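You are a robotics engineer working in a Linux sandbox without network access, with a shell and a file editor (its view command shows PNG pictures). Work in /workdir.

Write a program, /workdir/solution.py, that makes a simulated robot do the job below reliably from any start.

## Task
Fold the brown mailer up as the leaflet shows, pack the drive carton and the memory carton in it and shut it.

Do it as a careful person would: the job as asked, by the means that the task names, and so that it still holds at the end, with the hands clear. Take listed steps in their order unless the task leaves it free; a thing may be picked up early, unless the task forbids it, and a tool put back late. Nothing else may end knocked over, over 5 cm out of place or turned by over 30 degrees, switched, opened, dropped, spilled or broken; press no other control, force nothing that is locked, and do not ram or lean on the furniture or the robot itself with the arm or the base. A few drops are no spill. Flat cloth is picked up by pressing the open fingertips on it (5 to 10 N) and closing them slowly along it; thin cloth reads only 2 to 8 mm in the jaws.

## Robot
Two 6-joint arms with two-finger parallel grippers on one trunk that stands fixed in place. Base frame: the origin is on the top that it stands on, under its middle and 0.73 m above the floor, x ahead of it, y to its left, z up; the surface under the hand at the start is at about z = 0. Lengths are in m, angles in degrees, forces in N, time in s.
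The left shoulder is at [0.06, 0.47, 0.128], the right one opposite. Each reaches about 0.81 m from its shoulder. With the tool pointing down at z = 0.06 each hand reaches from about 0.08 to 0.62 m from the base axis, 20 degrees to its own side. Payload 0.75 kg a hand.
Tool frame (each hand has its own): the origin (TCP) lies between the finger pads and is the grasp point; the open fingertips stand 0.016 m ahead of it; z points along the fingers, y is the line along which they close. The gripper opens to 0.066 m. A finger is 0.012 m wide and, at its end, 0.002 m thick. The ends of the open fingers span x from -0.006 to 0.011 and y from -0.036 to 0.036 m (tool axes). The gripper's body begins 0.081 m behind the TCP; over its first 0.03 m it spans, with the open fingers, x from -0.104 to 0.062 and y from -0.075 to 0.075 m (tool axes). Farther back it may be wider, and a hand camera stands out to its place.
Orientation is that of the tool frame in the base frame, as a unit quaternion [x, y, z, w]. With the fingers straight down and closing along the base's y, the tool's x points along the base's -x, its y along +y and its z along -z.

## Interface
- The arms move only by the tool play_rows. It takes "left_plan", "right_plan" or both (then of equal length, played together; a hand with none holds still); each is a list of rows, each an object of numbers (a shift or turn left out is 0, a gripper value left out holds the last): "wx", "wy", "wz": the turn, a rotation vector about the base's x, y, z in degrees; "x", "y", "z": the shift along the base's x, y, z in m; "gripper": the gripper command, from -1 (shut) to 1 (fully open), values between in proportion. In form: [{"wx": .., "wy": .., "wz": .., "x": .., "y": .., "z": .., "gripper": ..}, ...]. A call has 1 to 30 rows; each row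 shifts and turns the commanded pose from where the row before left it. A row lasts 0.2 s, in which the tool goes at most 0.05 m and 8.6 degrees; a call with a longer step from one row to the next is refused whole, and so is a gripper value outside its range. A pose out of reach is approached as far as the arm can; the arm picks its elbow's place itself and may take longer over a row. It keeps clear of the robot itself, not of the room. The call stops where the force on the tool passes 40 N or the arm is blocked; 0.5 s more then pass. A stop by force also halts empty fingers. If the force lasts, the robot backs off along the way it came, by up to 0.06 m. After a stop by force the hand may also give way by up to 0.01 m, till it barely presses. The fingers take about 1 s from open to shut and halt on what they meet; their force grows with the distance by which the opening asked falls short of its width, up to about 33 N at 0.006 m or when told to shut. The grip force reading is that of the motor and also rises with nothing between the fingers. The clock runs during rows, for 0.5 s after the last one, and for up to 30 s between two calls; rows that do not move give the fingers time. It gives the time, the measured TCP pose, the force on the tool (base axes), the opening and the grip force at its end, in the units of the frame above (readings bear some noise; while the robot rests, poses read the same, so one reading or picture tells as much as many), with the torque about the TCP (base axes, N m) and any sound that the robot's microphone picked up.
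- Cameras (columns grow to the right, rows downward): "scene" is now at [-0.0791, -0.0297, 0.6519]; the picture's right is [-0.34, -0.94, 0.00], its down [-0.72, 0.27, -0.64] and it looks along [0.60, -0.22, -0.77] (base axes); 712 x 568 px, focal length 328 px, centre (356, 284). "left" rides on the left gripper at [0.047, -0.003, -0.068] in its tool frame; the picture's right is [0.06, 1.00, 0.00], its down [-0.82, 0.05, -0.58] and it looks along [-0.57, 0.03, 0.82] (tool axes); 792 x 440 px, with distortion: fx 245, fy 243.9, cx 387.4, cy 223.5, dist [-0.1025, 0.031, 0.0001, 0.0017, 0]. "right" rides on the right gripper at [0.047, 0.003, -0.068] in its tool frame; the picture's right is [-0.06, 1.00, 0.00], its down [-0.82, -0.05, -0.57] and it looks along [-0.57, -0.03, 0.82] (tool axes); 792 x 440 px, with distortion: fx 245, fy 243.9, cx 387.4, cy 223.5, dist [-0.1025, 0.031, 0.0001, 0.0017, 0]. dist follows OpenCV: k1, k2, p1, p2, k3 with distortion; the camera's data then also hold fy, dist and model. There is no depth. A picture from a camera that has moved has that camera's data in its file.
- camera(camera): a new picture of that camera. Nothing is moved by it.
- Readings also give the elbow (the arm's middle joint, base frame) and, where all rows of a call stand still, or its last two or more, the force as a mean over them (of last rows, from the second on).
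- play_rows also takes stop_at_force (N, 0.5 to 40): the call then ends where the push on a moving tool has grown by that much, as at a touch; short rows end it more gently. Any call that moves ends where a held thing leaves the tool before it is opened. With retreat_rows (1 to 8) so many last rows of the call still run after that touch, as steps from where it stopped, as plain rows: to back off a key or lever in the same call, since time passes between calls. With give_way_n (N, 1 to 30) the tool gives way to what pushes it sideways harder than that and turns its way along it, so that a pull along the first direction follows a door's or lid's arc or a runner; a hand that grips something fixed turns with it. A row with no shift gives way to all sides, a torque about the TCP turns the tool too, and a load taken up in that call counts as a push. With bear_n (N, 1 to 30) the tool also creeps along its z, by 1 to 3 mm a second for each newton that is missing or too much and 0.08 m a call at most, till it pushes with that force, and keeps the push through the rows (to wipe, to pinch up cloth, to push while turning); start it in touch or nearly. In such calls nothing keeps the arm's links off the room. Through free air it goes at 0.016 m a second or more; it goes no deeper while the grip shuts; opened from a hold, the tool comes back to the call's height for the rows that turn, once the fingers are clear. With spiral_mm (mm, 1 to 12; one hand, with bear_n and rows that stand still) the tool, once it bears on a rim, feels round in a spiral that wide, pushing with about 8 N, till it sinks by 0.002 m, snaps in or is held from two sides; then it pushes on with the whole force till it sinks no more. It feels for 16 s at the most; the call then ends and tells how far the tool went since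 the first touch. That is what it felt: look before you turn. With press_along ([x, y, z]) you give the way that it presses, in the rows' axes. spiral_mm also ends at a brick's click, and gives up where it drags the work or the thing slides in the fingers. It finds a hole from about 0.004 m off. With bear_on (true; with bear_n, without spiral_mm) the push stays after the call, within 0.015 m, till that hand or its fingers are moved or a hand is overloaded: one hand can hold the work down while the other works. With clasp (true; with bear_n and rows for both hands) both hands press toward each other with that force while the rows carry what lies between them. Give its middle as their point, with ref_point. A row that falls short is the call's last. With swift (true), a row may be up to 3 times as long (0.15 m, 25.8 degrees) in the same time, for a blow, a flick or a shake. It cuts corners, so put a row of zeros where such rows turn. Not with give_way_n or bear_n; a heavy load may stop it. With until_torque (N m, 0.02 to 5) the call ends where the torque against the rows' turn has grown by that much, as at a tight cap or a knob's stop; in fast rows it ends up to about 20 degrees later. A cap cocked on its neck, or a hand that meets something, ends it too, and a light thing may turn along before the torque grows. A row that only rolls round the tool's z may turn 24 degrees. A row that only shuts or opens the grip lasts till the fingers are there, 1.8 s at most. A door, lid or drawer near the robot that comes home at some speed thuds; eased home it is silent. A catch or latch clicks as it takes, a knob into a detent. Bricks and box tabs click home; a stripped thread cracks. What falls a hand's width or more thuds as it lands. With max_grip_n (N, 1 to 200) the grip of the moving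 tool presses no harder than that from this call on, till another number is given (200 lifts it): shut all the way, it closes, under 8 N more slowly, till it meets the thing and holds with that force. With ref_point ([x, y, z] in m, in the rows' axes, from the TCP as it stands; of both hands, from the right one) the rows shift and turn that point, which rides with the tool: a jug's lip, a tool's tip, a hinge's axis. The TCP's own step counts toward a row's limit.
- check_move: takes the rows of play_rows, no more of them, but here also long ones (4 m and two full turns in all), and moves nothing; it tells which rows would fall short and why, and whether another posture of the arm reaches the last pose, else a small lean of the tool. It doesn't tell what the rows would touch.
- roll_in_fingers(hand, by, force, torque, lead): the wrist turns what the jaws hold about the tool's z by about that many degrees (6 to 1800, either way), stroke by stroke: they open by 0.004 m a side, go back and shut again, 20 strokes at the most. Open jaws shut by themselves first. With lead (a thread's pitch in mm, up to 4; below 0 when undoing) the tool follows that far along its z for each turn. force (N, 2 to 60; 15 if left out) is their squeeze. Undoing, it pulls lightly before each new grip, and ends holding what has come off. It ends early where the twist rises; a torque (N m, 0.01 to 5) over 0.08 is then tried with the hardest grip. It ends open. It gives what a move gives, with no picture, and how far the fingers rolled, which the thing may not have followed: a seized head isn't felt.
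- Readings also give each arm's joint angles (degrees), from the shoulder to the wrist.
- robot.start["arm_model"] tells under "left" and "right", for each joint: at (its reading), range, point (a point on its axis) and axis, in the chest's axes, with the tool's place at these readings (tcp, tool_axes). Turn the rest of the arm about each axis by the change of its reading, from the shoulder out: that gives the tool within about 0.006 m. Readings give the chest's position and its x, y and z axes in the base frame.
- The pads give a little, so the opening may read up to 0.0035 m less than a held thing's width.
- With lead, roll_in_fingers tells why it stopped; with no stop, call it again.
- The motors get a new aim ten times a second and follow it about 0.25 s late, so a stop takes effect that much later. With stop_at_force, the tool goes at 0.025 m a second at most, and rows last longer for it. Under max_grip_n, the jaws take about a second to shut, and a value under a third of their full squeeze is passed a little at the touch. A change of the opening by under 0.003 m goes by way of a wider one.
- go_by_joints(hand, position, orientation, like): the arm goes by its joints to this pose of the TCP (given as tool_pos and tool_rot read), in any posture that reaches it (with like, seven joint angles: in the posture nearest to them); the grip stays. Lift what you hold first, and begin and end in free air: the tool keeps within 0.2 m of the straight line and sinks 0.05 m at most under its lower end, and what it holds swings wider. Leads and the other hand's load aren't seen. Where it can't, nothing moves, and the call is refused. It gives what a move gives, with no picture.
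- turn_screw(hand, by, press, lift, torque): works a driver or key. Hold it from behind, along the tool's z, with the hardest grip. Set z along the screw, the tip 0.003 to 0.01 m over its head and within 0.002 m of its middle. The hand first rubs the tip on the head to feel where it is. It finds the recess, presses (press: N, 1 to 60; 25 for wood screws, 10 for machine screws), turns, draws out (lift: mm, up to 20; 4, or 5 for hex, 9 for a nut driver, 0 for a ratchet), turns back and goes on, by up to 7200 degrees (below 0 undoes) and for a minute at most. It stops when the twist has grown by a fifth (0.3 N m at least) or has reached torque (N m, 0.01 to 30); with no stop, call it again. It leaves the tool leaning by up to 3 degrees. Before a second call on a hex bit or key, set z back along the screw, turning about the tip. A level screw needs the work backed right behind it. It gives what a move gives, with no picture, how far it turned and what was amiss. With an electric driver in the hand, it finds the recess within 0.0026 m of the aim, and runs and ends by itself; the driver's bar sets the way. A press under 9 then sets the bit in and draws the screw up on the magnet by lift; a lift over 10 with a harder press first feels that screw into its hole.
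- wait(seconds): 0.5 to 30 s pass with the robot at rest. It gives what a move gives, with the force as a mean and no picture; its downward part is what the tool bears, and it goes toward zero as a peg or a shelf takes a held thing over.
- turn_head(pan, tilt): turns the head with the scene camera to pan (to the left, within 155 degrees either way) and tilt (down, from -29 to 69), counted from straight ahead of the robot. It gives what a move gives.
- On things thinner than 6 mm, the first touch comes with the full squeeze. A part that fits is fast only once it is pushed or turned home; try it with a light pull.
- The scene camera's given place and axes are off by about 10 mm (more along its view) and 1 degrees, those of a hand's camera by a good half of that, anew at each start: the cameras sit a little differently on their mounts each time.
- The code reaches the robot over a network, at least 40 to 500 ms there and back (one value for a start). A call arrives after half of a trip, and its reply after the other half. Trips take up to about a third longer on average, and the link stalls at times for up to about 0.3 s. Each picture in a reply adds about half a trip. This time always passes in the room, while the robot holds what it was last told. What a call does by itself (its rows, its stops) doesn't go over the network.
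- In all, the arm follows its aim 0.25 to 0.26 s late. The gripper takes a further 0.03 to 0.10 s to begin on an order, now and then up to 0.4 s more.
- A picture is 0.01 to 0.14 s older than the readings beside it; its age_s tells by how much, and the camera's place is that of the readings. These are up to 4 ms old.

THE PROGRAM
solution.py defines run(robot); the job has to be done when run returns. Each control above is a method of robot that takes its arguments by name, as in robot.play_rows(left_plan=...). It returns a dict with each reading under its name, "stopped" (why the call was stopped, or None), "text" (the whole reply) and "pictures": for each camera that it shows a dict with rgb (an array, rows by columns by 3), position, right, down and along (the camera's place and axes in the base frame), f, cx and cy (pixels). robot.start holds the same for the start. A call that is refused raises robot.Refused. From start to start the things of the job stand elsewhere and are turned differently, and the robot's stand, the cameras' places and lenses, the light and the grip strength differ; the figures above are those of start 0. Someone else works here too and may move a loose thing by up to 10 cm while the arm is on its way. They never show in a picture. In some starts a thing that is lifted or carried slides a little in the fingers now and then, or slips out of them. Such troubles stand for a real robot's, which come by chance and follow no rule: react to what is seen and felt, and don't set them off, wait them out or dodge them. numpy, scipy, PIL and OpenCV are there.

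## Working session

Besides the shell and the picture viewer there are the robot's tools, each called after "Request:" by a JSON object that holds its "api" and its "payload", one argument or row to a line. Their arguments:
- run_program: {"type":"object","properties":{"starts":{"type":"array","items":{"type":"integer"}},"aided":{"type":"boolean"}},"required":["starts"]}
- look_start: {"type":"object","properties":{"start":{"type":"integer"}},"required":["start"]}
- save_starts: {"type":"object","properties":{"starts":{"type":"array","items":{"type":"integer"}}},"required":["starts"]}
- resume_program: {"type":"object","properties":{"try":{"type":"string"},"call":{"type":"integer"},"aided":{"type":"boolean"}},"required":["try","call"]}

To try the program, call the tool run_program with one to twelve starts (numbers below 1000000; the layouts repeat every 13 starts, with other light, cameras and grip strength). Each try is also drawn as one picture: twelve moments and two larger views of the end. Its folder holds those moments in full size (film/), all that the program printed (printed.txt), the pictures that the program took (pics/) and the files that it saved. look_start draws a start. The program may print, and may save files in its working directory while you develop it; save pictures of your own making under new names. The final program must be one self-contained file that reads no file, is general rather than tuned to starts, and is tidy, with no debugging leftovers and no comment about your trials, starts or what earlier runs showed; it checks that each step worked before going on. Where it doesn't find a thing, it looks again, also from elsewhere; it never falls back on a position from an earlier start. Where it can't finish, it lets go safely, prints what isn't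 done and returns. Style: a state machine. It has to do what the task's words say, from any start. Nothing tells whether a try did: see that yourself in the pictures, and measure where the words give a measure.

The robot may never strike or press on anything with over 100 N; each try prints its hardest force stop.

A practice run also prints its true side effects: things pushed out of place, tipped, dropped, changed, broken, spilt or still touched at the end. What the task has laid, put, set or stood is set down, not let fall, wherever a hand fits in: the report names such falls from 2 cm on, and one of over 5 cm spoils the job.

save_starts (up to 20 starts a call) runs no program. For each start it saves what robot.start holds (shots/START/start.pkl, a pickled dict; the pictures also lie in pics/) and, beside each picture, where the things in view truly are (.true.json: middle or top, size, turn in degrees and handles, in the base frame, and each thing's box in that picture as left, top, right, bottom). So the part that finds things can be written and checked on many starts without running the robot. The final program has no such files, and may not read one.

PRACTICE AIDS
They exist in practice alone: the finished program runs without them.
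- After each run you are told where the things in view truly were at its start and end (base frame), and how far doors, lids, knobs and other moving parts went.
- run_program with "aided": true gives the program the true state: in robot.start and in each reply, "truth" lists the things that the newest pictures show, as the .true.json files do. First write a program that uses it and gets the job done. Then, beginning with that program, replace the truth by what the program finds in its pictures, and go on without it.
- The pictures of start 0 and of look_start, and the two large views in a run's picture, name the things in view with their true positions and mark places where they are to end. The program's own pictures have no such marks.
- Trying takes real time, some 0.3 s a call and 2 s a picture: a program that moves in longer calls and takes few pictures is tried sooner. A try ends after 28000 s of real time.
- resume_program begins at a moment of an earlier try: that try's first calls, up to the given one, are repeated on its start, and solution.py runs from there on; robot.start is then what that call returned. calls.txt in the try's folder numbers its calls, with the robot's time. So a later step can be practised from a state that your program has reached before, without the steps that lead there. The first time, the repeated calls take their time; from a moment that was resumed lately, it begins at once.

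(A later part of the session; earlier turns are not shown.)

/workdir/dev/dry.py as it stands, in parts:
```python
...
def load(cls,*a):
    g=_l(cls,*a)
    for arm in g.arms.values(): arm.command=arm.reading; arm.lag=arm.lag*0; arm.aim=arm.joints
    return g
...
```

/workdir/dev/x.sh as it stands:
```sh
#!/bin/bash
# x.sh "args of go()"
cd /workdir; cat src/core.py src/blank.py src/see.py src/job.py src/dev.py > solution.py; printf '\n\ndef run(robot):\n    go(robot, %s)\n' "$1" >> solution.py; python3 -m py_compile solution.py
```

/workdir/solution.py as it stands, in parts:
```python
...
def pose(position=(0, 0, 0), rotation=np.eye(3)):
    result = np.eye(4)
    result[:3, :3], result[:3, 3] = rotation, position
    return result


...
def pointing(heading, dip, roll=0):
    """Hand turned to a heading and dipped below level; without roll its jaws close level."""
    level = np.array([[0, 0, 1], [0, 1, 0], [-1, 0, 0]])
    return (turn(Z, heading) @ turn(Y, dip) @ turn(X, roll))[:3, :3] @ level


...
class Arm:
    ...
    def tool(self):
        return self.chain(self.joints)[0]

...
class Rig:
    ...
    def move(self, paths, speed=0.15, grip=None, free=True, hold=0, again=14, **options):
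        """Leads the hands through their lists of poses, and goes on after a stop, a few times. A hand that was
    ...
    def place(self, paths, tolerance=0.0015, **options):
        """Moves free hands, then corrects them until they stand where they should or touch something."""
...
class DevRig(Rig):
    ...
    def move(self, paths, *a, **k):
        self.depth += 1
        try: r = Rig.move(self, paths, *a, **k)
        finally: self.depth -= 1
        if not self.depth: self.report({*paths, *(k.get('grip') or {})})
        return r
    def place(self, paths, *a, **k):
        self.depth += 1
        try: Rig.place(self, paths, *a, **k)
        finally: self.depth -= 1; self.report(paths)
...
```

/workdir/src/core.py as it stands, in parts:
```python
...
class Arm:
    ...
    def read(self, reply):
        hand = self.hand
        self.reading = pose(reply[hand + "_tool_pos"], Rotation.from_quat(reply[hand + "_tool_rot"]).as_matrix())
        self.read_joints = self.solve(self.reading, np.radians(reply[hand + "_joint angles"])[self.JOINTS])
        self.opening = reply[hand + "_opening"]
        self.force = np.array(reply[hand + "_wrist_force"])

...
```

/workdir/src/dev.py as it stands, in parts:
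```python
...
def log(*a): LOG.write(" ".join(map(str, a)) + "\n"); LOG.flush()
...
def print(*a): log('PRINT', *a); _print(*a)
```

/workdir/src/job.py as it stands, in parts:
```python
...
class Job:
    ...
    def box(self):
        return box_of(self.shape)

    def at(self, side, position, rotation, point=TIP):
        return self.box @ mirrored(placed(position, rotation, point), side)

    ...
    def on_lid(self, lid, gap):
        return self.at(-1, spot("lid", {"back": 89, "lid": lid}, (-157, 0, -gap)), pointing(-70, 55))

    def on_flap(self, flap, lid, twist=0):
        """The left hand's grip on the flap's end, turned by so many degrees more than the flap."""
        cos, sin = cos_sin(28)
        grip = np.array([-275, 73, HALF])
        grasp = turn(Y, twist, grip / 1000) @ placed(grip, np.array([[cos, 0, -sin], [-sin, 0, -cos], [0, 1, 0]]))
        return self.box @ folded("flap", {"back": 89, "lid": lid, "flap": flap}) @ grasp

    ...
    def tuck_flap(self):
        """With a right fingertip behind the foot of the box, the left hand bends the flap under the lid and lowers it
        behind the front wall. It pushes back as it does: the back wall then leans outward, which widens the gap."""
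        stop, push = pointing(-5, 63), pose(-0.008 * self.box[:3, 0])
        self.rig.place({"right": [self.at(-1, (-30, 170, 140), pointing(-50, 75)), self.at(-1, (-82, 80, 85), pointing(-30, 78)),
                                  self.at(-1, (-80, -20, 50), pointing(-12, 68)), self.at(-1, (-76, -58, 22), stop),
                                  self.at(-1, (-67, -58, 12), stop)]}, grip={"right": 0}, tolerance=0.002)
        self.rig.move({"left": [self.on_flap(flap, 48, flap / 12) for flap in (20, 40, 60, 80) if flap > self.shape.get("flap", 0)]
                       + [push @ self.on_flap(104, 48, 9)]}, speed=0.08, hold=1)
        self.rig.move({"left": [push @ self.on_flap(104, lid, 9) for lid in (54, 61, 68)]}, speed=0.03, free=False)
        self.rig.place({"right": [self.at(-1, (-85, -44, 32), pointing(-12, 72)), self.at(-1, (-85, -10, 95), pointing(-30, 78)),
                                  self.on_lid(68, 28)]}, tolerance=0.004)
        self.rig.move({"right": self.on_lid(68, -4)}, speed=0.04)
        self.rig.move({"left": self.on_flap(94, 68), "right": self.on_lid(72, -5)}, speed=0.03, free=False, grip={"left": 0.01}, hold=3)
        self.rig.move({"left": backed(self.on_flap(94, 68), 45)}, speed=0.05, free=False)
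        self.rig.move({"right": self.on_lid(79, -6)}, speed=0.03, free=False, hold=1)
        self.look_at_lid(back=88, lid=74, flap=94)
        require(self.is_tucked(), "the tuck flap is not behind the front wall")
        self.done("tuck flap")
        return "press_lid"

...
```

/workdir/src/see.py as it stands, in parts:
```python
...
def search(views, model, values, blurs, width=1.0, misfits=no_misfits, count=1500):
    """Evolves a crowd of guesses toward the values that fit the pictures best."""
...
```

View /workdir/runs/100_start71/film.png

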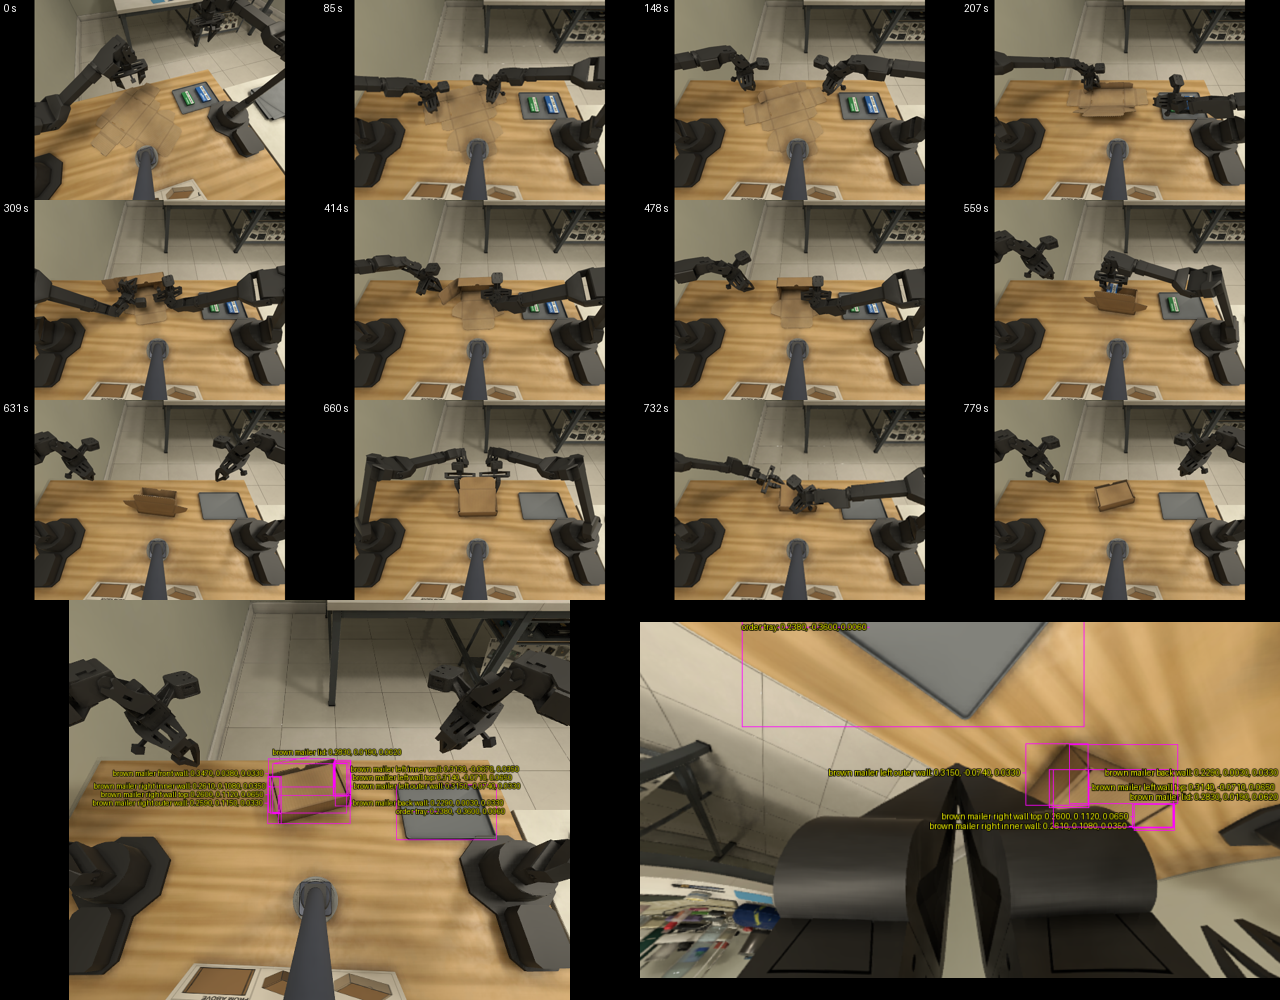

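```bash
cd /workdir && ls runs/100_start71 | head -30 | tr '\n' ' '; sed -n 304,316p runs/100_start71/calls.txt | cut -c1-420; ls runs/100_start71/pics | tail -12
```

```text
calls.txt ck_0.pkl ck_106.pkl ck_110.pkl ck_131.pkl ck_142.pkl ck_156.pkl ck_160.pkl ck_165.pkl ck_185.pkl ck_190.pkl ck_195.pkl ck_209.pkl ck_223.pkl ck_240.pkl ck_25.pkl ck_254.pkl ck_268.pkl ck_270.pkl ck_284.pkl ck_290.pkl ck_302.pkl ck_319.pkl ck_32.pkl ck_42.pkl ck_59.pkl ck_67.pkl ck_82.pkl ck_95.pkl film 304 708.2 s play_rows
305 709.4 s play_rows
306 710.6 s play_rows
307 717.0 s play_rows
308 719.6 s play_rows
309 724.1 s play_rows
310 725.3 s play_rows
311 726.4 s play_rows
312 727.4 s play_rows
313 729.4 s play_rows
314 732.1 s play_rows
315 734.0 s play_rows
316 735.4 s play_rows
316_scene.json
316_scene.png
328_scene.json
328_scene.png
345_scene.json
345_scene.png
346_left.json
346_left.png
353_scene.json
353_scene.png
354_left.json
354_left.png
```

```bash
cd /workdir && python3 - <<'EOF'
import pickle,glob,numpy as np,re,os,sys
os.chdir('/tmp/dry'); sys.path.insert(0,'/workdir'); import solution as S
np.set_printoptions(precision=1,suppress=True,linewidth=200)
for d in sorted(glob.glob('/workdir/runs/100*'))+['/workdir/runs/098_start53']:
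    t=open(d+'/log.txt').read(); m=re.search(r'(\d+) == press_lid',t) or re.search(r'(\d+) == recover',t)
    j,r,a,e=pickle.load(open(d+'/ck_%s.pkl'%m[1],'rb')); a=a['right']
    print(d[-11:],'lag',np.degrees(a['lag']),'q',np.degrees(a['read_joints']),'off',np.degrees(a['offset']))
EOF
grep -E "tuck_flap\+|press_lid\+5|look look_at" runs/098_start53/log.txt | head -12 | cut -c1-170
```

```text
100_start55 lag [-0.   0.6 -0.7  1.3  0.5 -1. ] q [ 78.   15.2 104.1 -30.1  29.2  54.3] off [ 0.6  0.1  0.  -1.4  1.9 -2.9]
100_start58 lag [-0.1  0.8 -0.2  1.1  0.2 -0.4] q [ 77.2  15.2 104.2 -28.9  31.6  52.5] off [ 0.7  0.2 -0.2 -3.   0.  -0.3]
100_start59 lag [ 0.1 -0.1 -0.1 -0.1  0.6  0.3] q [ 77.2  15.8 103.9 -30.8  33.4  51.4] off [ 1.3  0.1 -0.8 -0.1 -1.3 -0.6]
100_start64 lag [-0.   0.4 -0.4  0.6  0.5 -0.3] q [ 78.6  15.5 103.7 -30.6  29.4  49.2] off [ 0.2  0.3 -0.3 -0.8  2.4  2.2]
100_start65 lag [-0.1  0.4 -0.3  0.8  0.9 -0.1] q [ 78.3  16.3 103.6 -32.9  31.7  47.2] off [-0.4 -0.9  0.6  2.4 -2.   1.2]
100_start66 lag [ 0.  -0.   0.3 -0.1  0.4  0.7] q [ 78.7  15.8 103.5 -33.1  33.1  53.4] off [ 0.3 -0.2  0.3  0.3 -1.4 -0.2]
100_start68 lag [-0.1  1.3 -0.9  1.7  0.5 -1.2] q [ 78.2  15.1 103.9 -30.9  29.7  55.1] off [ 0.5  0.1  0.2 -1.4  1.8 -2.6]
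100_start69 lag [-0.4  0.7 -1.   1.1  0.2 -1.1] q [ 80.6  16.2 103.4 -34.6  31.4  52.8] off [-1.2 -0.7  0.8  1.8  0.3  1. ]
100_start70 lag [-0.2  0.6 -0.7  1.1  0.6 -0.4] q [ 78.6  15.2 103.8 -33.7  33.5  55.7] off [-0.9 -0.2  0.6  2.1 -2.5 -4.7]
100_start71 lag [ 2.5 -0.3 -0.1  2.1 -0.1  0.2] q [ 75.4  16.  103.9 -30.1  31.4  51.2] off [ 0.6  0.   0.  -3.  -0.  -0. ]
098_start53 lag [ 1.6  1.5 -0.6  1.9  0.8 -0.2] q [ 76.6  15.8 104.  -33.3  32.6  52.7] off [ 0.1 -0.   0.2  0.3 -1.4 -0.6]
306 mv tuck_flap+4 R[-67  55   3] e[ 0 -3 -9] F[-8 31 -2] o0.0
307 mv tuck_flap+7 L[ 38  80 106] e[ 4  7 -2] F[-10   3   1] o3.0/32
308 mv tuck_flap+9 L[46 80 72] e[3 7 1] F[-11   4   5] o3.0/32
309 mv tuck_flap+10 R[-46  -5  96] e[-10  -5  -2] F[-14  14  -2] o0.0
310 mv tuck_flap+11 R[-36  -4  78] e[-9 -4  2] F[-16  -7   6] o0.0
311 mv tuck_flap+12 L[68 92 65] e[10 19 -8] F[23  7 -8] o14.0 R[-24  -3  75] e[ 2 -3  3] F[-10  -7   6] o0.0
312 !! tuck_flap+13 stopped in row 5 (left hand): the held thing left the tool [] [ 2.2  2.9 -0.8] [-1.5 -7.  -1.5]
313 mv tuck_flap+13 L[ 54 120  91] e[ 4  8 -2] F[-6  4 -3] o10.4/0
314 mv tuck_flap+14 R[-13   2  76] e[11  2  9] F[-4  0  4] o0.0
317 look look_at_lid+3 fit 0.54 (270 29 y-56.9 t0 l0 r0) err [-31  39   0] [  0   0 -89] B=83/88 Lid=74/75 Flap=88/90
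320 mv press_lid+5 L[ 43  57 108] e[ 1 -3  8] F[-11  -4  -7] o0.0 R[  7 -26 124] e[12 11  9] F[  0   0 -10] o0.0
324 look look_at_lid+3 fit 0.33 (270 29 y-56.9 t0 l0 r0) err [-31  39   0] [  0   0 -89] Lid=90/75 Flap=86/90
```

```bash
cd /workdir && python3 - <<'EOF'
p='src/job.py'; s=open(p).read()
old=s[s.index('        stop, push = pointing(-5, 63)'):s.index('        self.rig.move({"right": self.on_lid(68, -4)}')]
new='''        def bent(lid, effort):
            return pose(-0.004 * effort * self.box[:3, 0]) @ self.on_flap(104, lid, 3 + 3 * effort)

        stop = pointing(-5, 63)
        self.rig.place({"right": [self.at(-1, (-30, 170, 140), pointing(-50, 75)), self.at(-1, (-82, 80, 85), pointing(-30, 78)),
                                  self.at(-1, (-80, -20, 50), pointing(-12, 68)), self.at(-1, (-76, -58, 22), stop),
                                  self.at(-1, (-67, -58, 12), stop)]}, grip={"right": 0}, tolerance=0.002)
        self.rig.move({"left": [self.on_flap(flap, 48, flap / 12) for flap in (20, 40, 60, 80) if flap > self.shape.get("flap", 0)]
                       + [bent(48, 2)]}, speed=0.08, hold=1)
        for effort in (2, 3, 4):        # the hand stays high if the flap's edge has caught on the wall's rim
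            self.rig.move({"left": [bent(lid, effort) for lid in (52, 61, 68)]}, speed=0.03, free=False)
            if self.arms["left"].tool[2, 3] < bent(68, effort)[2, 3] + 0.008:
                break
        self.rig.place({"right": [self.at(-1, (-85, -44, 32), pointing(-12, 72)), self.at(-1, (-85, -10, 95), pointing(-30, 78)),
                                  self.on_lid(68, 28)]}, tolerance=0.004, free=False)
'''
s=s.replace(old,new); open(p,'w').write(s)
EOF
dev/x.sh ""; GAP=.015 python3 dev/dry.py | grep -E "tuck|PRINT"; sed -i 's/self.arms\["left"\].tool\[2, 3\] < bent(68, effort)\[2, 3\] + 0.008/False/' solution.py;  GAP=.015 python3 dev/dry.py v | grep -E "tuck|PRINT"; dev/x.sh "verbose=('tuck_flap',)"
```

```text
177 WARN tuck_flap+7 right post 17 right post 18 right post 23
178 WARN tuck_flap+7 right post 13 right post 16 right post 17 right post 18 right post 23
182 WARN tuck_flap+18 r.rail/Flap r.rail/Lid
183 WARN tuck_flap+19 r.rail/Flap
185 WARN tuck_flap+21 r.rail/Flap
PRINT The mailer is folded, packed and shut.
176 == tuck_flap clock 0
177 WARN tuck_flap+7 right post 17 right post 18 right post 23
178 WARN tuck_flap+7 right post 13 right post 16 right post 17 right post 18 right post 23
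178 mv tuck_flap+7 R[-67  58  12] e[0 0 0] F[0 0 0] o0.0 [ 85  56  42 -27  88 102]
179 mv tuck_flap+10 L[ 34  73 109] e[0 0 0] F[ 0  0 16] o0.0 [ 38  14 119  87  52  32]
180 mv tuck_flap+13 L[43 73 71] e[0 0 0] F[ 0  0 16] o0.0 [ 36  24 110  79  60  53]
181 mv tuck_flap+13 L[39 73 71] e[0 0 0] F[ 0  0 16] o0.0 [ 36  24 110  78  61  56]
182 mv tuck_flap+13 L[35 73 71] e[0 0 0] F[ 0  0 16] o0.0 [ 36  24 110  77  62  59]
183 mv tuck_flap+16 R[-39   0 105] e[0 0 0] F[0 0 0] o0.0 [ 80  13 101 -28  38  48]
184 WARN tuck_flap+18 r.rail/Flap r.rail/Lid
184 mv tuck_flap+18 R[-27   0  76] e[0 0 0] F[0 0 0] o0.0 [ 78  16 104 -30  33  50]
185 WARN tuck_flap+19 r.rail/Flap
185 mv tuck_flap+19 L[58 73 73] e[0 0 0] F[ 0  0 16] o10.0/0 [ 37  22 114  89  53  29] R[-26   0  73] e[0 0 0] F[0 0 0] o0.0 [ 78  16 104 -30  32  50]
186 mv tuck_flap+20 L[ 51 113  93] e[0 0 0] F[ 0  0 16] o10.0/0 [ 31  17 118  84  57  31]
187 WARN tuck_flap+21 r.rail/Flap
187 mv tuck_flap+21 R[-25   0  67] e[0 0 0] F[0 0 0] o0.0 [ 78  16 104 -31  31  51]
PRINT The mailer is folded, packed and shut.
```

Request:
{"api": "run_program", "payload": {
  "starts": [72,73,74,75,76,77,78,79,80,81],
  "aided": true
}}

```text
start 72: the program ran to its end; ended at 726 s after 324 calls; force stops 0; side effects: none; picture: runs/101_start72/film.png
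truly, at the start (base frame, m): brown mailer middle [0.337, 0.013, 0.002], turned 102.0 degrees; drive carton middle [0.237, -0.361, 0.013], turned -138.0 degrees; brown mailer inside top [0.333, 0.012, 0.003], turned 102.0 degrees; memory carton middle [0.305, -0.435, 0.013], turned -138.0 degrees; brown mailer back wall middle [0.248, -0.005, 0.002], turned to -0.0 degrees (shut 90.0, open 0.0); brown mailer left back ear middle [0.274, -0.124, 0.002], turned to 0.0 degrees (shut 90.0, open 0.0); brown mailer left outer wall middle [0.363, -0.114, 0.002], turned to -0.0 degrees (shut 90.0, open 0.0); brown mailer lid middle [0.161, -0.023, 0.002], turned to -0.0 degrees (shut 90.0, open 0.0); brown mailer front wall middle [0.425, 0.031, 0.002], turned to 0.0 degrees (shut 90.0, open 0.0); brown mailer right back ear middle [0.225, 0.114, 0.002], turned to 0.0 degrees (shut 90.0, open 0.0); brown mailer right outer wall middle [0.311, 0.14, 0.002], turned to -0.0 degrees (shut 90.0, open 0.0); brown mailer left wall top middle [0.37, -0.149, 0.002], turned to 0.0 degrees (shut 90.0, open 0.0); brown mailer left lid wing middle [0.182, -0.131, 0.002], turned to 0.0 degrees (shut 90.0, open 0.0); brown mailer left front ear middle [0.448, -0.088, 0.002], turned to -0.0 degrees (shut 90.0, open 0.0); brown mailer right lid wing middle [0.138, 0.085, 0.002], turned to 0.0 degrees (shut 90.0, open 0.0); brown mailer right wall top middle [0.304, 0.174, 0.002], turned to 0.0 degrees (shut 90.0, open 0.0)
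truly, at the end (base frame, m): brown mailer middle [0.251, -0.001, 0.002], turned 81.0 degrees; order tray middle [0.271, -0.398, 0.006], turned -138.0 degrees; brown mailer right wall top middle [0.266, 0.093, 0.065], turned to 78.8 degrees (shut 90.0, open 0.0); brown mailer left wall top middle [0.236, -0.095, 0.065], turned to 80.5 degrees (shut 90.0, open 0.0); brown mailer right outer wall middle [0.266, 0.097, 0.033], turned to 89.6 degrees (shut 90.0, open 0.0); brown mailer right inner wall middle [0.265, 0.09, 0.035], turned to 100.5 degrees (shut 90.0, open 0.0); brown mailer right front ear middle [0.302, 0.087, 0.035], turned to 89.7 degrees (shut 90.0, open 0.0); brown mailer left front ear middle [0.272, -0.1, 0.035], turned to 89.8 degrees (shut 90.0, open 0.0); brown mailer left outer wall middle [0.235, -0.098, 0.033], turned to 89.6 degrees (shut 90.0, open 0.0); brown mailer left inner wall middle [0.236, -0.091, 0.035], turned to 98.8 degrees (shut 90.0, open 0.0); brown mailer lid middle [0.246, 0.0, 0.062], turned to 95.3 degrees (shut 90.0, open 0.0); brown mailer front wall middle [0.313, -0.011, 0.033], turned to 83.2 degrees (shut 90.0, open 0.0); brown mailer tuck flap middle [0.304, -0.009, 0.032], turned to 83.7 degrees (shut 90.0, open 0.0); brown mailer back wall middle [0.191, 0.009, 0.033], turned to 87.0 degrees (shut 90.0, open 0.0)
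truly, parts that move: brown mailer back wall turns from 90 (shut) to 0 (open) degrees: -0 at the start, -0.1 to 127.8 on the way, 87 at the end; brown mailer left back ear turns from 90 (shut) to 0 (open) degrees: 0 at the start, 0 to 149.5 on the way, 89.5 at the end; brown mailer left outer wall turns from 90 (shut) to 0 (open) degrees: -0 at the start, -2 to 90.4 on the way, 89.6 at the end; brown mailer lid turns from 90 (shut) to 0 (open) degrees: -0 at the start, -3.3 to 95.4 on the way, 95.3 at the end; brown mailer front wall turns from 90 (shut) to 0 (open) degrees: 0 at the start, 0 to 89.8 on the way, 83.2 at the end; brown mailer right back ear turns from 90 (shut) to 0 (open) degrees: 0 at the start, 0 to 159 on the way, 89.5 at the end; brown mailer right outer wall turns from 90 (shut) to 0 (open) degrees: -0 at the start, -7.5 to 90.4 on the way, 89.6 at the end; brown mailer left wall top turns from 90 (shut) to 0 (open) degrees: 0 at the start, 0 to 99.2 on the way, 80.5 at the end
The mailer is folded, packed and shut.

start 73: the program ran to its end; ended at 650 s after 316 calls; force stops 17, the hardest at 50 N; side effects: none; picture: runs/101_start73/film.png
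truly, at the start (base frame, m): brown mailer middle [0.331, 0.002, 0.002], turned 82.0 degrees; drive carton middle [0.315, -0.391, 0.013], turned 81.0 degrees; brown mailer inside top [0.327, 0.003, 0.003], turned 82.0 degrees; memory carton middle [0.216, -0.375, 0.013], turned 81.0 degrees; order tray middle [0.266, -0.383, 0.006], turned 81.0 degrees; brown mailer right inner wall middle [0.357, 0.2, 0.002], turned to 0.0 degrees (shut 90.0, open 0.0); brown mailer right wall top middle [0.353, 0.166, 0.002], turned to 0.0 degrees (shut 90.0, open 0.0); brown mailer left inner wall middle [0.304, -0.195, 0.002], turned to 0.0 degrees (shut 90.0, open 0.0); brown mailer left wall top middle [0.309, -0.161, 0.002], turned to 0.0 degrees (shut 90.0, open 0.0); brown mailer right outer wall middle [0.348, 0.131, 0.002], turned to -0.0 degrees (shut 90.0, open 0.0); brown mailer left outer wall middle [0.313, -0.127, 0.002], turned to -0.0 degrees (shut 90.0, open 0.0); brown mailer right front ear middle [0.435, 0.11, 0.002], turned to -0.0 degrees (shut 90.0, open 0.0); brown mailer right back ear middle [0.259, 0.134, 0.002], turned to 0.0 degrees (shut 90.0, open 0.0); brown mailer left front ear middle [0.403, -0.13, 0.002], turned to -0.0 degrees (shut 90.0, open 0.0); brown mailer left back ear middle [0.226, -0.106, 0.002], turned to 0.0 degrees (shut 90.0, open 0.0)
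truly, at the end (base frame, m): brown mailer middle [0.282, 0.046, 0.002], turned 78.0 degrees; drive carton middle [0.315, -0.391, 0.013], turned 81.0 degrees; brown mailer inside top [0.278, 0.047, 0.003], turned 78.0 degrees; memory carton middle [0.216, -0.375, 0.013], turned 81.0 degrees; brown mailer right lid wing middle [0.249, 0.166, 0.123], turned to 0.7 degrees (shut 90.0, open 0.0); brown mailer right wall top middle [0.302, 0.139, 0.065], turned to 79.7 degrees (shut 90.0, open 0.0); brown mailer right outer wall middle [0.303, 0.142, 0.033], turned to 89.6 degrees (shut 90.0, open 0.0); brown mailer right back ear middle [0.27, 0.146, 0.032], turned to 89.5 degrees (shut 90.0, open 0.0); brown mailer right inner wall middle [0.301, 0.135, 0.035], turned to 99.5 degrees (shut 90.0, open 0.0); order tray middle [0.266, -0.383, 0.006], turned 81.0 degrees; brown mailer tuck flap middle [0.227, 0.058, 0.207], turned to 0.4 degrees (shut 90.0, open 0.0); brown mailer right front ear middle [0.337, 0.131, 0.034], turned to 89.5 degrees (shut 90.0, open 0.0); brown mailer lid middle [0.225, 0.058, 0.122], turned to 1.4 degrees (shut 90.0, open 0.0); brown mailer left lid wing middle [0.201, -0.049, 0.123], turned to -1.2 degrees (shut 90.0, open 0.0); brown mailer left wall top middle [0.261, -0.047, 0.065], turned to 81.7 degrees (shut 90.0, open 0.0); brown mailer left front ear middle [0.297, -0.054, 0.034], turned to 89.5 degrees (shut 90.0, open 0.0)
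truly, parts that move: brown mailer right inner wall turns from 90 (shut) to 0 (open) degrees: 0 at the start, 0 to 109 on the way, 99.5 at the end; brown mailer right wall top turns from 90 (shut) to 0 (open) degrees: 0 at the start, 0 to 89.9 on the way, 79.7 at the end; brown mailer left inner wall turns from 90 (shut) to 0 (open) degrees: 0 at the start, 0 to 111.1 on the way, 97.6 at the end; brown mailer left wall top turns from 90 (shut) to 0 (open) degrees: 0 at the start, 0 to 98.7 on the way, 81.7 at the end; brown mailer right outer wall turns from 90 (shut) to 0 (open) degrees: -0 at the start, -7.2 to 90.4 on the way, 89.6 at the end; brown mailer left outer wall turns from 90 (shut) to 0 (open) degrees: -0 at the start, -1.6 to 90.5 on the way, 89.6 at the end; brown mailer right front ear turns from 90 (shut) to 0 (open) degrees: -0 at the start, -0 to 151 on the way, 89.5 at the end; brown mailer right back ear turns from 90 (shut) to 0 (open) degrees: 0 at the start, 0 to 168.6 on the way, 89.5 at the end
press_tabs: a hand does not get where it should: stopped in row 3 (right hand): the force on the tool passed its limit at 46 N
press_tabs: a hand does not get where it should: stopped in row 4 (right hand): the force on the tool passed its limit at 42 N
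press_tabs: a hand does not get where it should: stopped in row 1 (right hand): the force on the tool passed its limit at 40 N
press_tabs: a hand does not get where it should: stopped in row 3 (right hand): the force on the tool passed its limit at 46 N
press_tabs: a hand does not get where it should: stopped in row 3 (right hand): the force on the tool passed its limit at 46 N
Not done: drive carton, memory carton, lid wings, tuck flap, lid

start 74: the program ran to its end; ended at 727 s after 335 calls; force stops 0; side effects: none; picture: runs/101_start74/film.png
truly, at the start (base frame, m): brown mailer middle [0.237, 0.065, 0.002], turned 115.0 degrees; drive carton middle [0.278, -0.294, 0.013], turned 156.0 degrees; brown mailer inside top [0.233, 0.064, 0.003], turned 115.0 degrees; memory carton middle [0.237, -0.386, 0.013], turned 156.0 degrees; order tray middle [0.257, -0.34, 0.006], turned 156.0 degrees; brown mailer left inner wall middle [0.32, -0.116, 0.002], turned to 0.0 degrees (shut 90.0, open 0.0); brown mailer left wall top middle [0.305, -0.085, 0.002], turned to 0.0 degrees (shut 90.0, open 0.0); brown mailer left outer wall middle [0.291, -0.053, 0.002], turned to -0.0 degrees (shut 90.0, open 0.0); brown mailer left back ear middle [0.206, -0.082, 0.002], turned to 0.0 degrees (shut 90.0, open 0.0); brown mailer left lid wing middle [0.119, -0.11, 0.002], turned to 0.0 degrees (shut 90.0, open 0.0); brown mailer left front ear middle [0.368, -0.008, 0.002], turned to -0.0 degrees (shut 90.0, open 0.0); brown mailer right front ear middle [0.267, 0.213, 0.002], turned to -0.0 degrees (shut 90.0, open 0.0); brown mailer right inner wall middle [0.154, 0.246, 0.002], turned to 0.0 degrees (shut 90.0, open 0.0); brown mailer right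 wall top middle [0.168, 0.215, 0.002], turned to 0.0 degrees (shut 90.0, open 0.0)
truly, at the end (base frame, m): brown mailer middle [0.243, 0.004, 0.002], turned 76.0 degrees; order tray middle [0.257, -0.34, 0.006], turned 156.0 degrees; brown mailer right wall top middle [0.266, 0.097, 0.065], turned to 80.0 degrees (shut 90.0, open 0.0); brown mailer right outer wall middle [0.267, 0.1, 0.033], turned to 89.6 degrees (shut 90.0, open 0.0); brown mailer right inner wall middle [0.265, 0.093, 0.035], turned to 99.2 degrees (shut 90.0, open 0.0); brown mailer left wall top middle [0.22, -0.088, 0.065], turned to 82.0 degrees (shut 90.0, open 0.0); brown mailer right front ear middle [0.301, 0.088, 0.035], turned to 89.6 degrees (shut 90.0, open 0.0); brown mailer left front ear middle [0.255, -0.097, 0.035], turned to 89.9 degrees (shut 90.0, open 0.0); brown mailer left outer wall middle [0.219, -0.091, 0.033], turned to 89.6 degrees (shut 90.0, open 0.0); brown mailer left inner wall middle [0.221, -0.084, 0.034], turned to 97.3 degrees (shut 90.0, open 0.0); brown mailer lid middle [0.241, 0.005, 0.062], turned to 92.6 degrees (shut 90.0, open 0.0); brown mailer back wall middle [0.186, 0.019, 0.033], turned to 89.7 degrees (shut 90.0, open 0.0); brown mailer front wall middle [0.304, -0.011, 0.033], turned to 83.4 degrees (shut 90.0, open 0.0); brown mailer tuck flap middle [0.297, -0.009, 0.032], turned to 86.7 degrees (shut 90.0, open 0.0)
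truly, parts that move: brown mailer left inner wall turns from 90 (shut) to 0 (open) degrees: 0 at the start, 0 to 109.7 on the way, 97.3 at the end; brown mailer left wall top turns from 90 (shut) to 0 (open) degrees: 0 at the start, 0 to 98.7 on the way, 82 at the end; brown mailer left outer wall turns from 90 (shut) to 0 (open) degrees: -0 at the start, -0.4 to 90.4 on the way, 89.6 at the end; brown mailer left back ear turns from 90 (shut) to 0 (open) degrees: 0 at the start, 0 to 152.2 on the way, 89.5 at the end; brown mailer left lid wing turns from 90 (shut) to 0 (open) degrees: 0 at the start, 0 to 93.8 on the way, 89 at the end; brown mailer left front ear turns from 90 (shut) to 0 (open) degrees: -0 at the start, -2.4 to 164.1 on the way, 89.9 at the end; brown mailer right front ear turns from 90 (shut) to 0 (open) degrees: -0 at the start, -0 to 150.8 on the way, 89.6 at the end; brown mailer right inner wall turns from 90 (shut) to 0 (open) degrees: 0 at the start, 0 to 109.7 on the way, 99.2 at the end
The mailer is folded, packed and shut.

start 75: the program ran to its end; ended at 676 s after 336 calls; force stops 0; side effects: none; picture: runs/101_start75/film.png
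truly, at the start (base frame, m): brown mailer middle [0.331, 0.054, 0.002], turned 88.0 degrees; drive carton middle [0.14, -0.302, 0.013], turned -94.0 degrees; brown mailer inside top [0.327, 0.054, 0.003], turned 88.0 degrees; memory carton middle [0.24, -0.309, 0.013], turned -94.0 degrees; brown mailer front wall middle [0.422, 0.05, 0.002], turned to -0.0 degrees (shut 90.0, open 0.0); brown mailer left outer wall middle [0.326, -0.076, 0.002], turned to -0.0 degrees (shut 90.0, open 0.0); brown mailer back wall middle [0.241, 0.058, 0.002], turned to -0.0 degrees (shut 90.0, open 0.0); brown mailer left front ear middle [0.415, -0.071, 0.002], turned to -0.0 degrees (shut 90.0, open 0.0); brown mailer left wall top middle [0.324, -0.111, 0.002], turned to 0.0 degrees (shut 90.0, open 0.0); brown mailer left back ear middle [0.237, -0.063, 0.002], turned to 0.0 degrees (shut 90.0, open 0.0); brown mailer right outer wall middle [0.337, 0.184, 0.002], turned to -0.0 degrees (shut 90.0, open 0.0); brown mailer right front ear middle [0.426, 0.171, 0.002], turned to -0.0 degrees (shut 90.0, open 0.0); brown mailer left inner wall middle [0.323, -0.145, 0.002], turned to 0.0 degrees (shut 90.0, open 0.0); brown mailer right back ear middle [0.248, 0.179, 0.002], turned to 0.0 degrees (shut 90.0, open 0.0); brown mailer right wall top middle [0.339, 0.219, 0.002], turned to 0.0 degrees (shut 90.0, open 0.0); brown mailer lid middle [0.152, 0.062, 0.002], turned to -0.0 degrees (shut 90.0, open 0.0)
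truly, at the end (base frame, m): brown mailer middle [0.25, 0.006, 0.002], turned 80.0 degrees; order tray middle [0.19, -0.306, 0.006], turned -94.0 degrees; brown mailer right wall top middle [0.266, 0.1, 0.065], turned to 80.3 degrees (shut 90.0, open 0.0); brown mailer left wall top middle [0.234, -0.088, 0.065], turned to 81.9 degrees (shut 90.0, open 0.0); brown mailer right outer wall middle [0.267, 0.103, 0.033], turned to 89.6 degrees (shut 90.0, open 0.0); brown mailer right inner wall middle [0.266, 0.096, 0.035], turned to 99.0 degrees (shut 90.0, open 0.0); brown mailer right front ear middle [0.302, 0.093, 0.035], turned to 89.7 degrees (shut 90.0, open 0.0); brown mailer left front ear middle [0.27, -0.094, 0.035], turned to 89.8 degrees (shut 90.0, open 0.0); brown mailer left outer wall middle [0.233, -0.091, 0.033], turned to 89.6 degrees (shut 90.0, open 0.0); brown mailer left inner wall middle [0.234, -0.084, 0.034], turned to 97.3 degrees (shut 90.0, open 0.0); brown mailer lid middle [0.246, 0.006, 0.062], turned to 94.9 degrees (shut 90.0, open 0.0); brown mailer back wall middle [0.19, 0.016, 0.033], turned to 87.4 degrees (shut 90.0, open 0.0); brown mailer front wall middle [0.312, -0.005, 0.033], turned to 83.3 degrees (shut 90.0, open 0.0); brown mailer tuck flap middle [0.304, -0.004, 0.032], turned to 84.1 degrees (shut 90.0, open 0.0)
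truly, parts that move: brown mailer front wall turns from 90 (shut) to 0 (open) degrees: -0 at the start, -0 to 89.3 on the way, 83.3 at the end; brown mailer left outer wall turns from 90 (shut) to 0 (open) degrees: -0 at the start, -1.3 to 90.4 on the way, 89.6 at the end; brown mailer back wall turns from 90 (shut) to 0 (open) degrees: -0 at the start, -0.1 to 127.9 on the way, 87.4 at the end; brown mailer left front ear turns from 90 (shut) to 0 (open) degrees: -0 at the start, -0 to 164.3 on the way, 89.8 at the end; brown mailer left wall top turns from 90 (shut) to 0 (open) degrees: 0 at the start, 0 to 98.8 on the way, 81.9 at the end; brown mailer left back ear turns from 90 (shut) to 0 (open) degrees: 0 at the start, 0 to 144.4 on the way, 89.5 at the end; brown mailer right outer wall turns from 90 (shut) to 0 (open) degrees: -0 at the start, -7.8 to 90.5 on the way, 89.6 at the end; brown mailer right front ear turns from 90 (shut) to 0 (open) degrees: -0 at the start, -0 to 152.9 on the way, 89.7 at the end
The mailer is folded, packed and shut.

start 76: the program ran to its end; ended at 639 s after 311 calls; force stops 0; side effects: none; picture: runs/101_start76/film.png
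truly, at the start (base frame, m): brown mailer middle [0.255, 0.075, 0.002], turned 70.0 degrees; drive carton middle [0.23, -0.284, 0.013], turned -150.0 degrees; brown mailer inside top [0.251, 0.076, 0.003], turned 70.0 degrees; memory carton middle [0.28, -0.371, 0.013], turned -150.0 degrees; brown mailer front wall middle [0.34, 0.044, 0.002], turned to 0.0 degrees (shut 90.0, open 0.0); brown mailer left front ear middle [0.297, -0.07, 0.002], turned to -0.0 degrees (shut 90.0, open 0.0); brown mailer left outer wall middle [0.21, -0.047, 0.002], turned to -0.0 degrees (shut 90.0, open 0.0); brown mailer left wall top middle [0.198, -0.08, 0.002], turned to 0.0 degrees (shut 90.0, open 0.0); brown mailer back wall middle [0.17, 0.106, 0.002], turned to -0.0 degrees (shut 90.0, open 0.0); brown mailer left inner wall middle [0.186, -0.112, 0.002], turned to 0.0 degrees (shut 90.0, open 0.0); brown mailer left back ear middle [0.129, -0.008, 0.002], turned to 0.0 degrees (shut 90.0, open 0.0); brown mailer right front ear middle [0.381, 0.158, 0.002], turned to -0.0 degrees (shut 90.0, open 0.0); brown mailer right outer wall middle [0.3, 0.197, 0.002], turned to -0.0 degrees (shut 90.0, open 0.0); order tray middle [0.255, -0.328, 0.006], turned -150.0 degrees; brown mailer right back ear middle [0.213, 0.22, 0.002], turned to 0.0 degrees (shut 90.0, open 0.0); brown mailer right wall top middle [0.312, 0.23, 0.002], turned to 0.0 degrees (shut 90.0, open 0.0)
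truly, at the end (base frame, m): brown mailer middle [0.245, 0.01, 0.002], turned 78.0 degrees; order tray middle [0.255, -0.328, 0.006], turned -150.0 degrees; brown mailer right wall top middle [0.265, 0.103, 0.065], turned to 78.6 degrees (shut 90.0, open 0.0); brown mailer right outer wall middle [0.265, 0.107, 0.033], turned to 89.6 degrees (shut 90.0, open 0.0); brown mailer left wall top middle [0.225, -0.083, 0.065], turned to 79.0 degrees (shut 90.0, open 0.0); brown mailer right inner wall middle [0.264, 0.1, 0.035], turned to 100.6 degrees (shut 90.0, open 0.0); brown mailer right front ear middle [0.3, 0.096, 0.035], turned to 89.8 degrees (shut 90.0, open 0.0); brown mailer left front ear middle [0.261, -0.09, 0.035], turned to 89.8 degrees (shut 90.0, open 0.0); brown mailer left outer wall middle [0.225, -0.086, 0.033], turned to 89.6 degrees (shut 90.0, open 0.0); brown mailer left inner wall middle [0.226, -0.079, 0.035], turned to 100.2 degrees (shut 90.0, open 0.0); brown mailer lid middle [0.24, 0.011, 0.062], turned to 95.3 degrees (shut 90.0, open 0.0); brown mailer back wall middle [0.186, 0.023, 0.033], turned to 86.9 degrees (shut 90.0, open 0.0); brown mailer front wall middle [0.306, -0.003, 0.033], turned to 83.2 degrees (shut 90.0, open 0.0); brown mailer tuck flap middle [0.298, -0.001, 0.032], turned to 83.6 degrees (shut 90.0, open 0.0)
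truly, parts that move: brown mailer front wall turns from 90 (shut) to 0 (open) degrees: 0 at the start, 0 to 90.7 on the way, 83.2 at the end; brown mailer left front ear turns from 90 (shut) to 0 (open) degrees: -0 at the start, -0 to 167.8 on the way, 89.8 at the end; brown mailer left outer wall turns from 90 (shut) to 0 (open) degrees: -0 at the start, -0.1 to 90.4 on the way, 89.6 at the end; brown mailer left wall top turns from 90 (shut) to 0 (open) degrees: 0 at the start, 0 to 99.3 on the way, 79 at the end; brown mailer back wall turns from 90 (shut) to 0 (open) degrees: -0 at the start, -0 to 126.6 on the way, 86.9 at the end; brown mailer left inner wall turns from 90 (shut) to 0 (open) degrees: 0 at the start, 0 to 110.4 on the way, 100.2 at the end; brown mailer left back ear turns from 90 (shut) to 0 (open) degrees: 0 at the start, 0 to 149.9 on the way, 89.5 at the end; brown mailer right front ear turns from 90 (shut) to 0 (open) degrees: -0 at the start, -0 to 156.2 on the way, 89.8 at the end
The mailer is folded, packed and shut.

start 77: the program ran to its end; ended at 676 s after 299 calls; force stops 3, the hardest at 51 N; side effects: none; picture: runs/101_start77/film.png
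truly, at the start (base frame, m): brown mailer middle [0.215, 0.014, 0.002], turned 103.0 degrees; drive carton middle [0.262, -0.32, 0.013], turned 93.0 degrees; brown mailer inside top [0.211, 0.014, 0.003], turned 103.0 degrees; memory carton middle [0.162, -0.324, 0.013], turned 93.0 degrees; brown mailer front wall middle [0.303, 0.035, 0.002], turned to 0.0 degrees (shut 90.0, open 0.0); brown mailer left front ear middle [0.33, -0.083, 0.002], turned to -0.0 degrees (shut 90.0, open 0.0); brown mailer left outer wall middle [0.245, -0.112, 0.002], turned to -0.0 degrees (shut 90.0, open 0.0); brown mailer left wall top middle [0.253, -0.146, 0.002], turned to 0.0 degrees (shut 90.0, open 0.0); brown mailer back wall middle [0.127, -0.006, 0.002], turned to -0.0 degrees (shut 90.0, open 0.0); brown mailer right front ear middle [0.274, 0.153, 0.002], turned to -0.0 degrees (shut 90.0, open 0.0); brown mailer left inner wall middle [0.261, -0.179, 0.002], turned to 0.0 degrees (shut 90.0, open 0.0); brown mailer left back ear middle [0.156, -0.124, 0.002], turned to 0.0 degrees (shut 90.0, open 0.0); brown mailer right outer wall middle [0.185, 0.141, 0.002], turned to -0.0 degrees (shut 90.0, open 0.0); brown mailer right wall top middle [0.178, 0.175, 0.002], turned to 0.0 degrees (shut 90.0, open 0.0); brown mailer right back ear middle [0.101, 0.112, 0.002], turned to 0.0 degrees (shut 90.0, open 0.0); brown mailer lid middle [0.04, -0.027, 0.002], turned to -0.0 degrees (shut 90.0, open 0.0)
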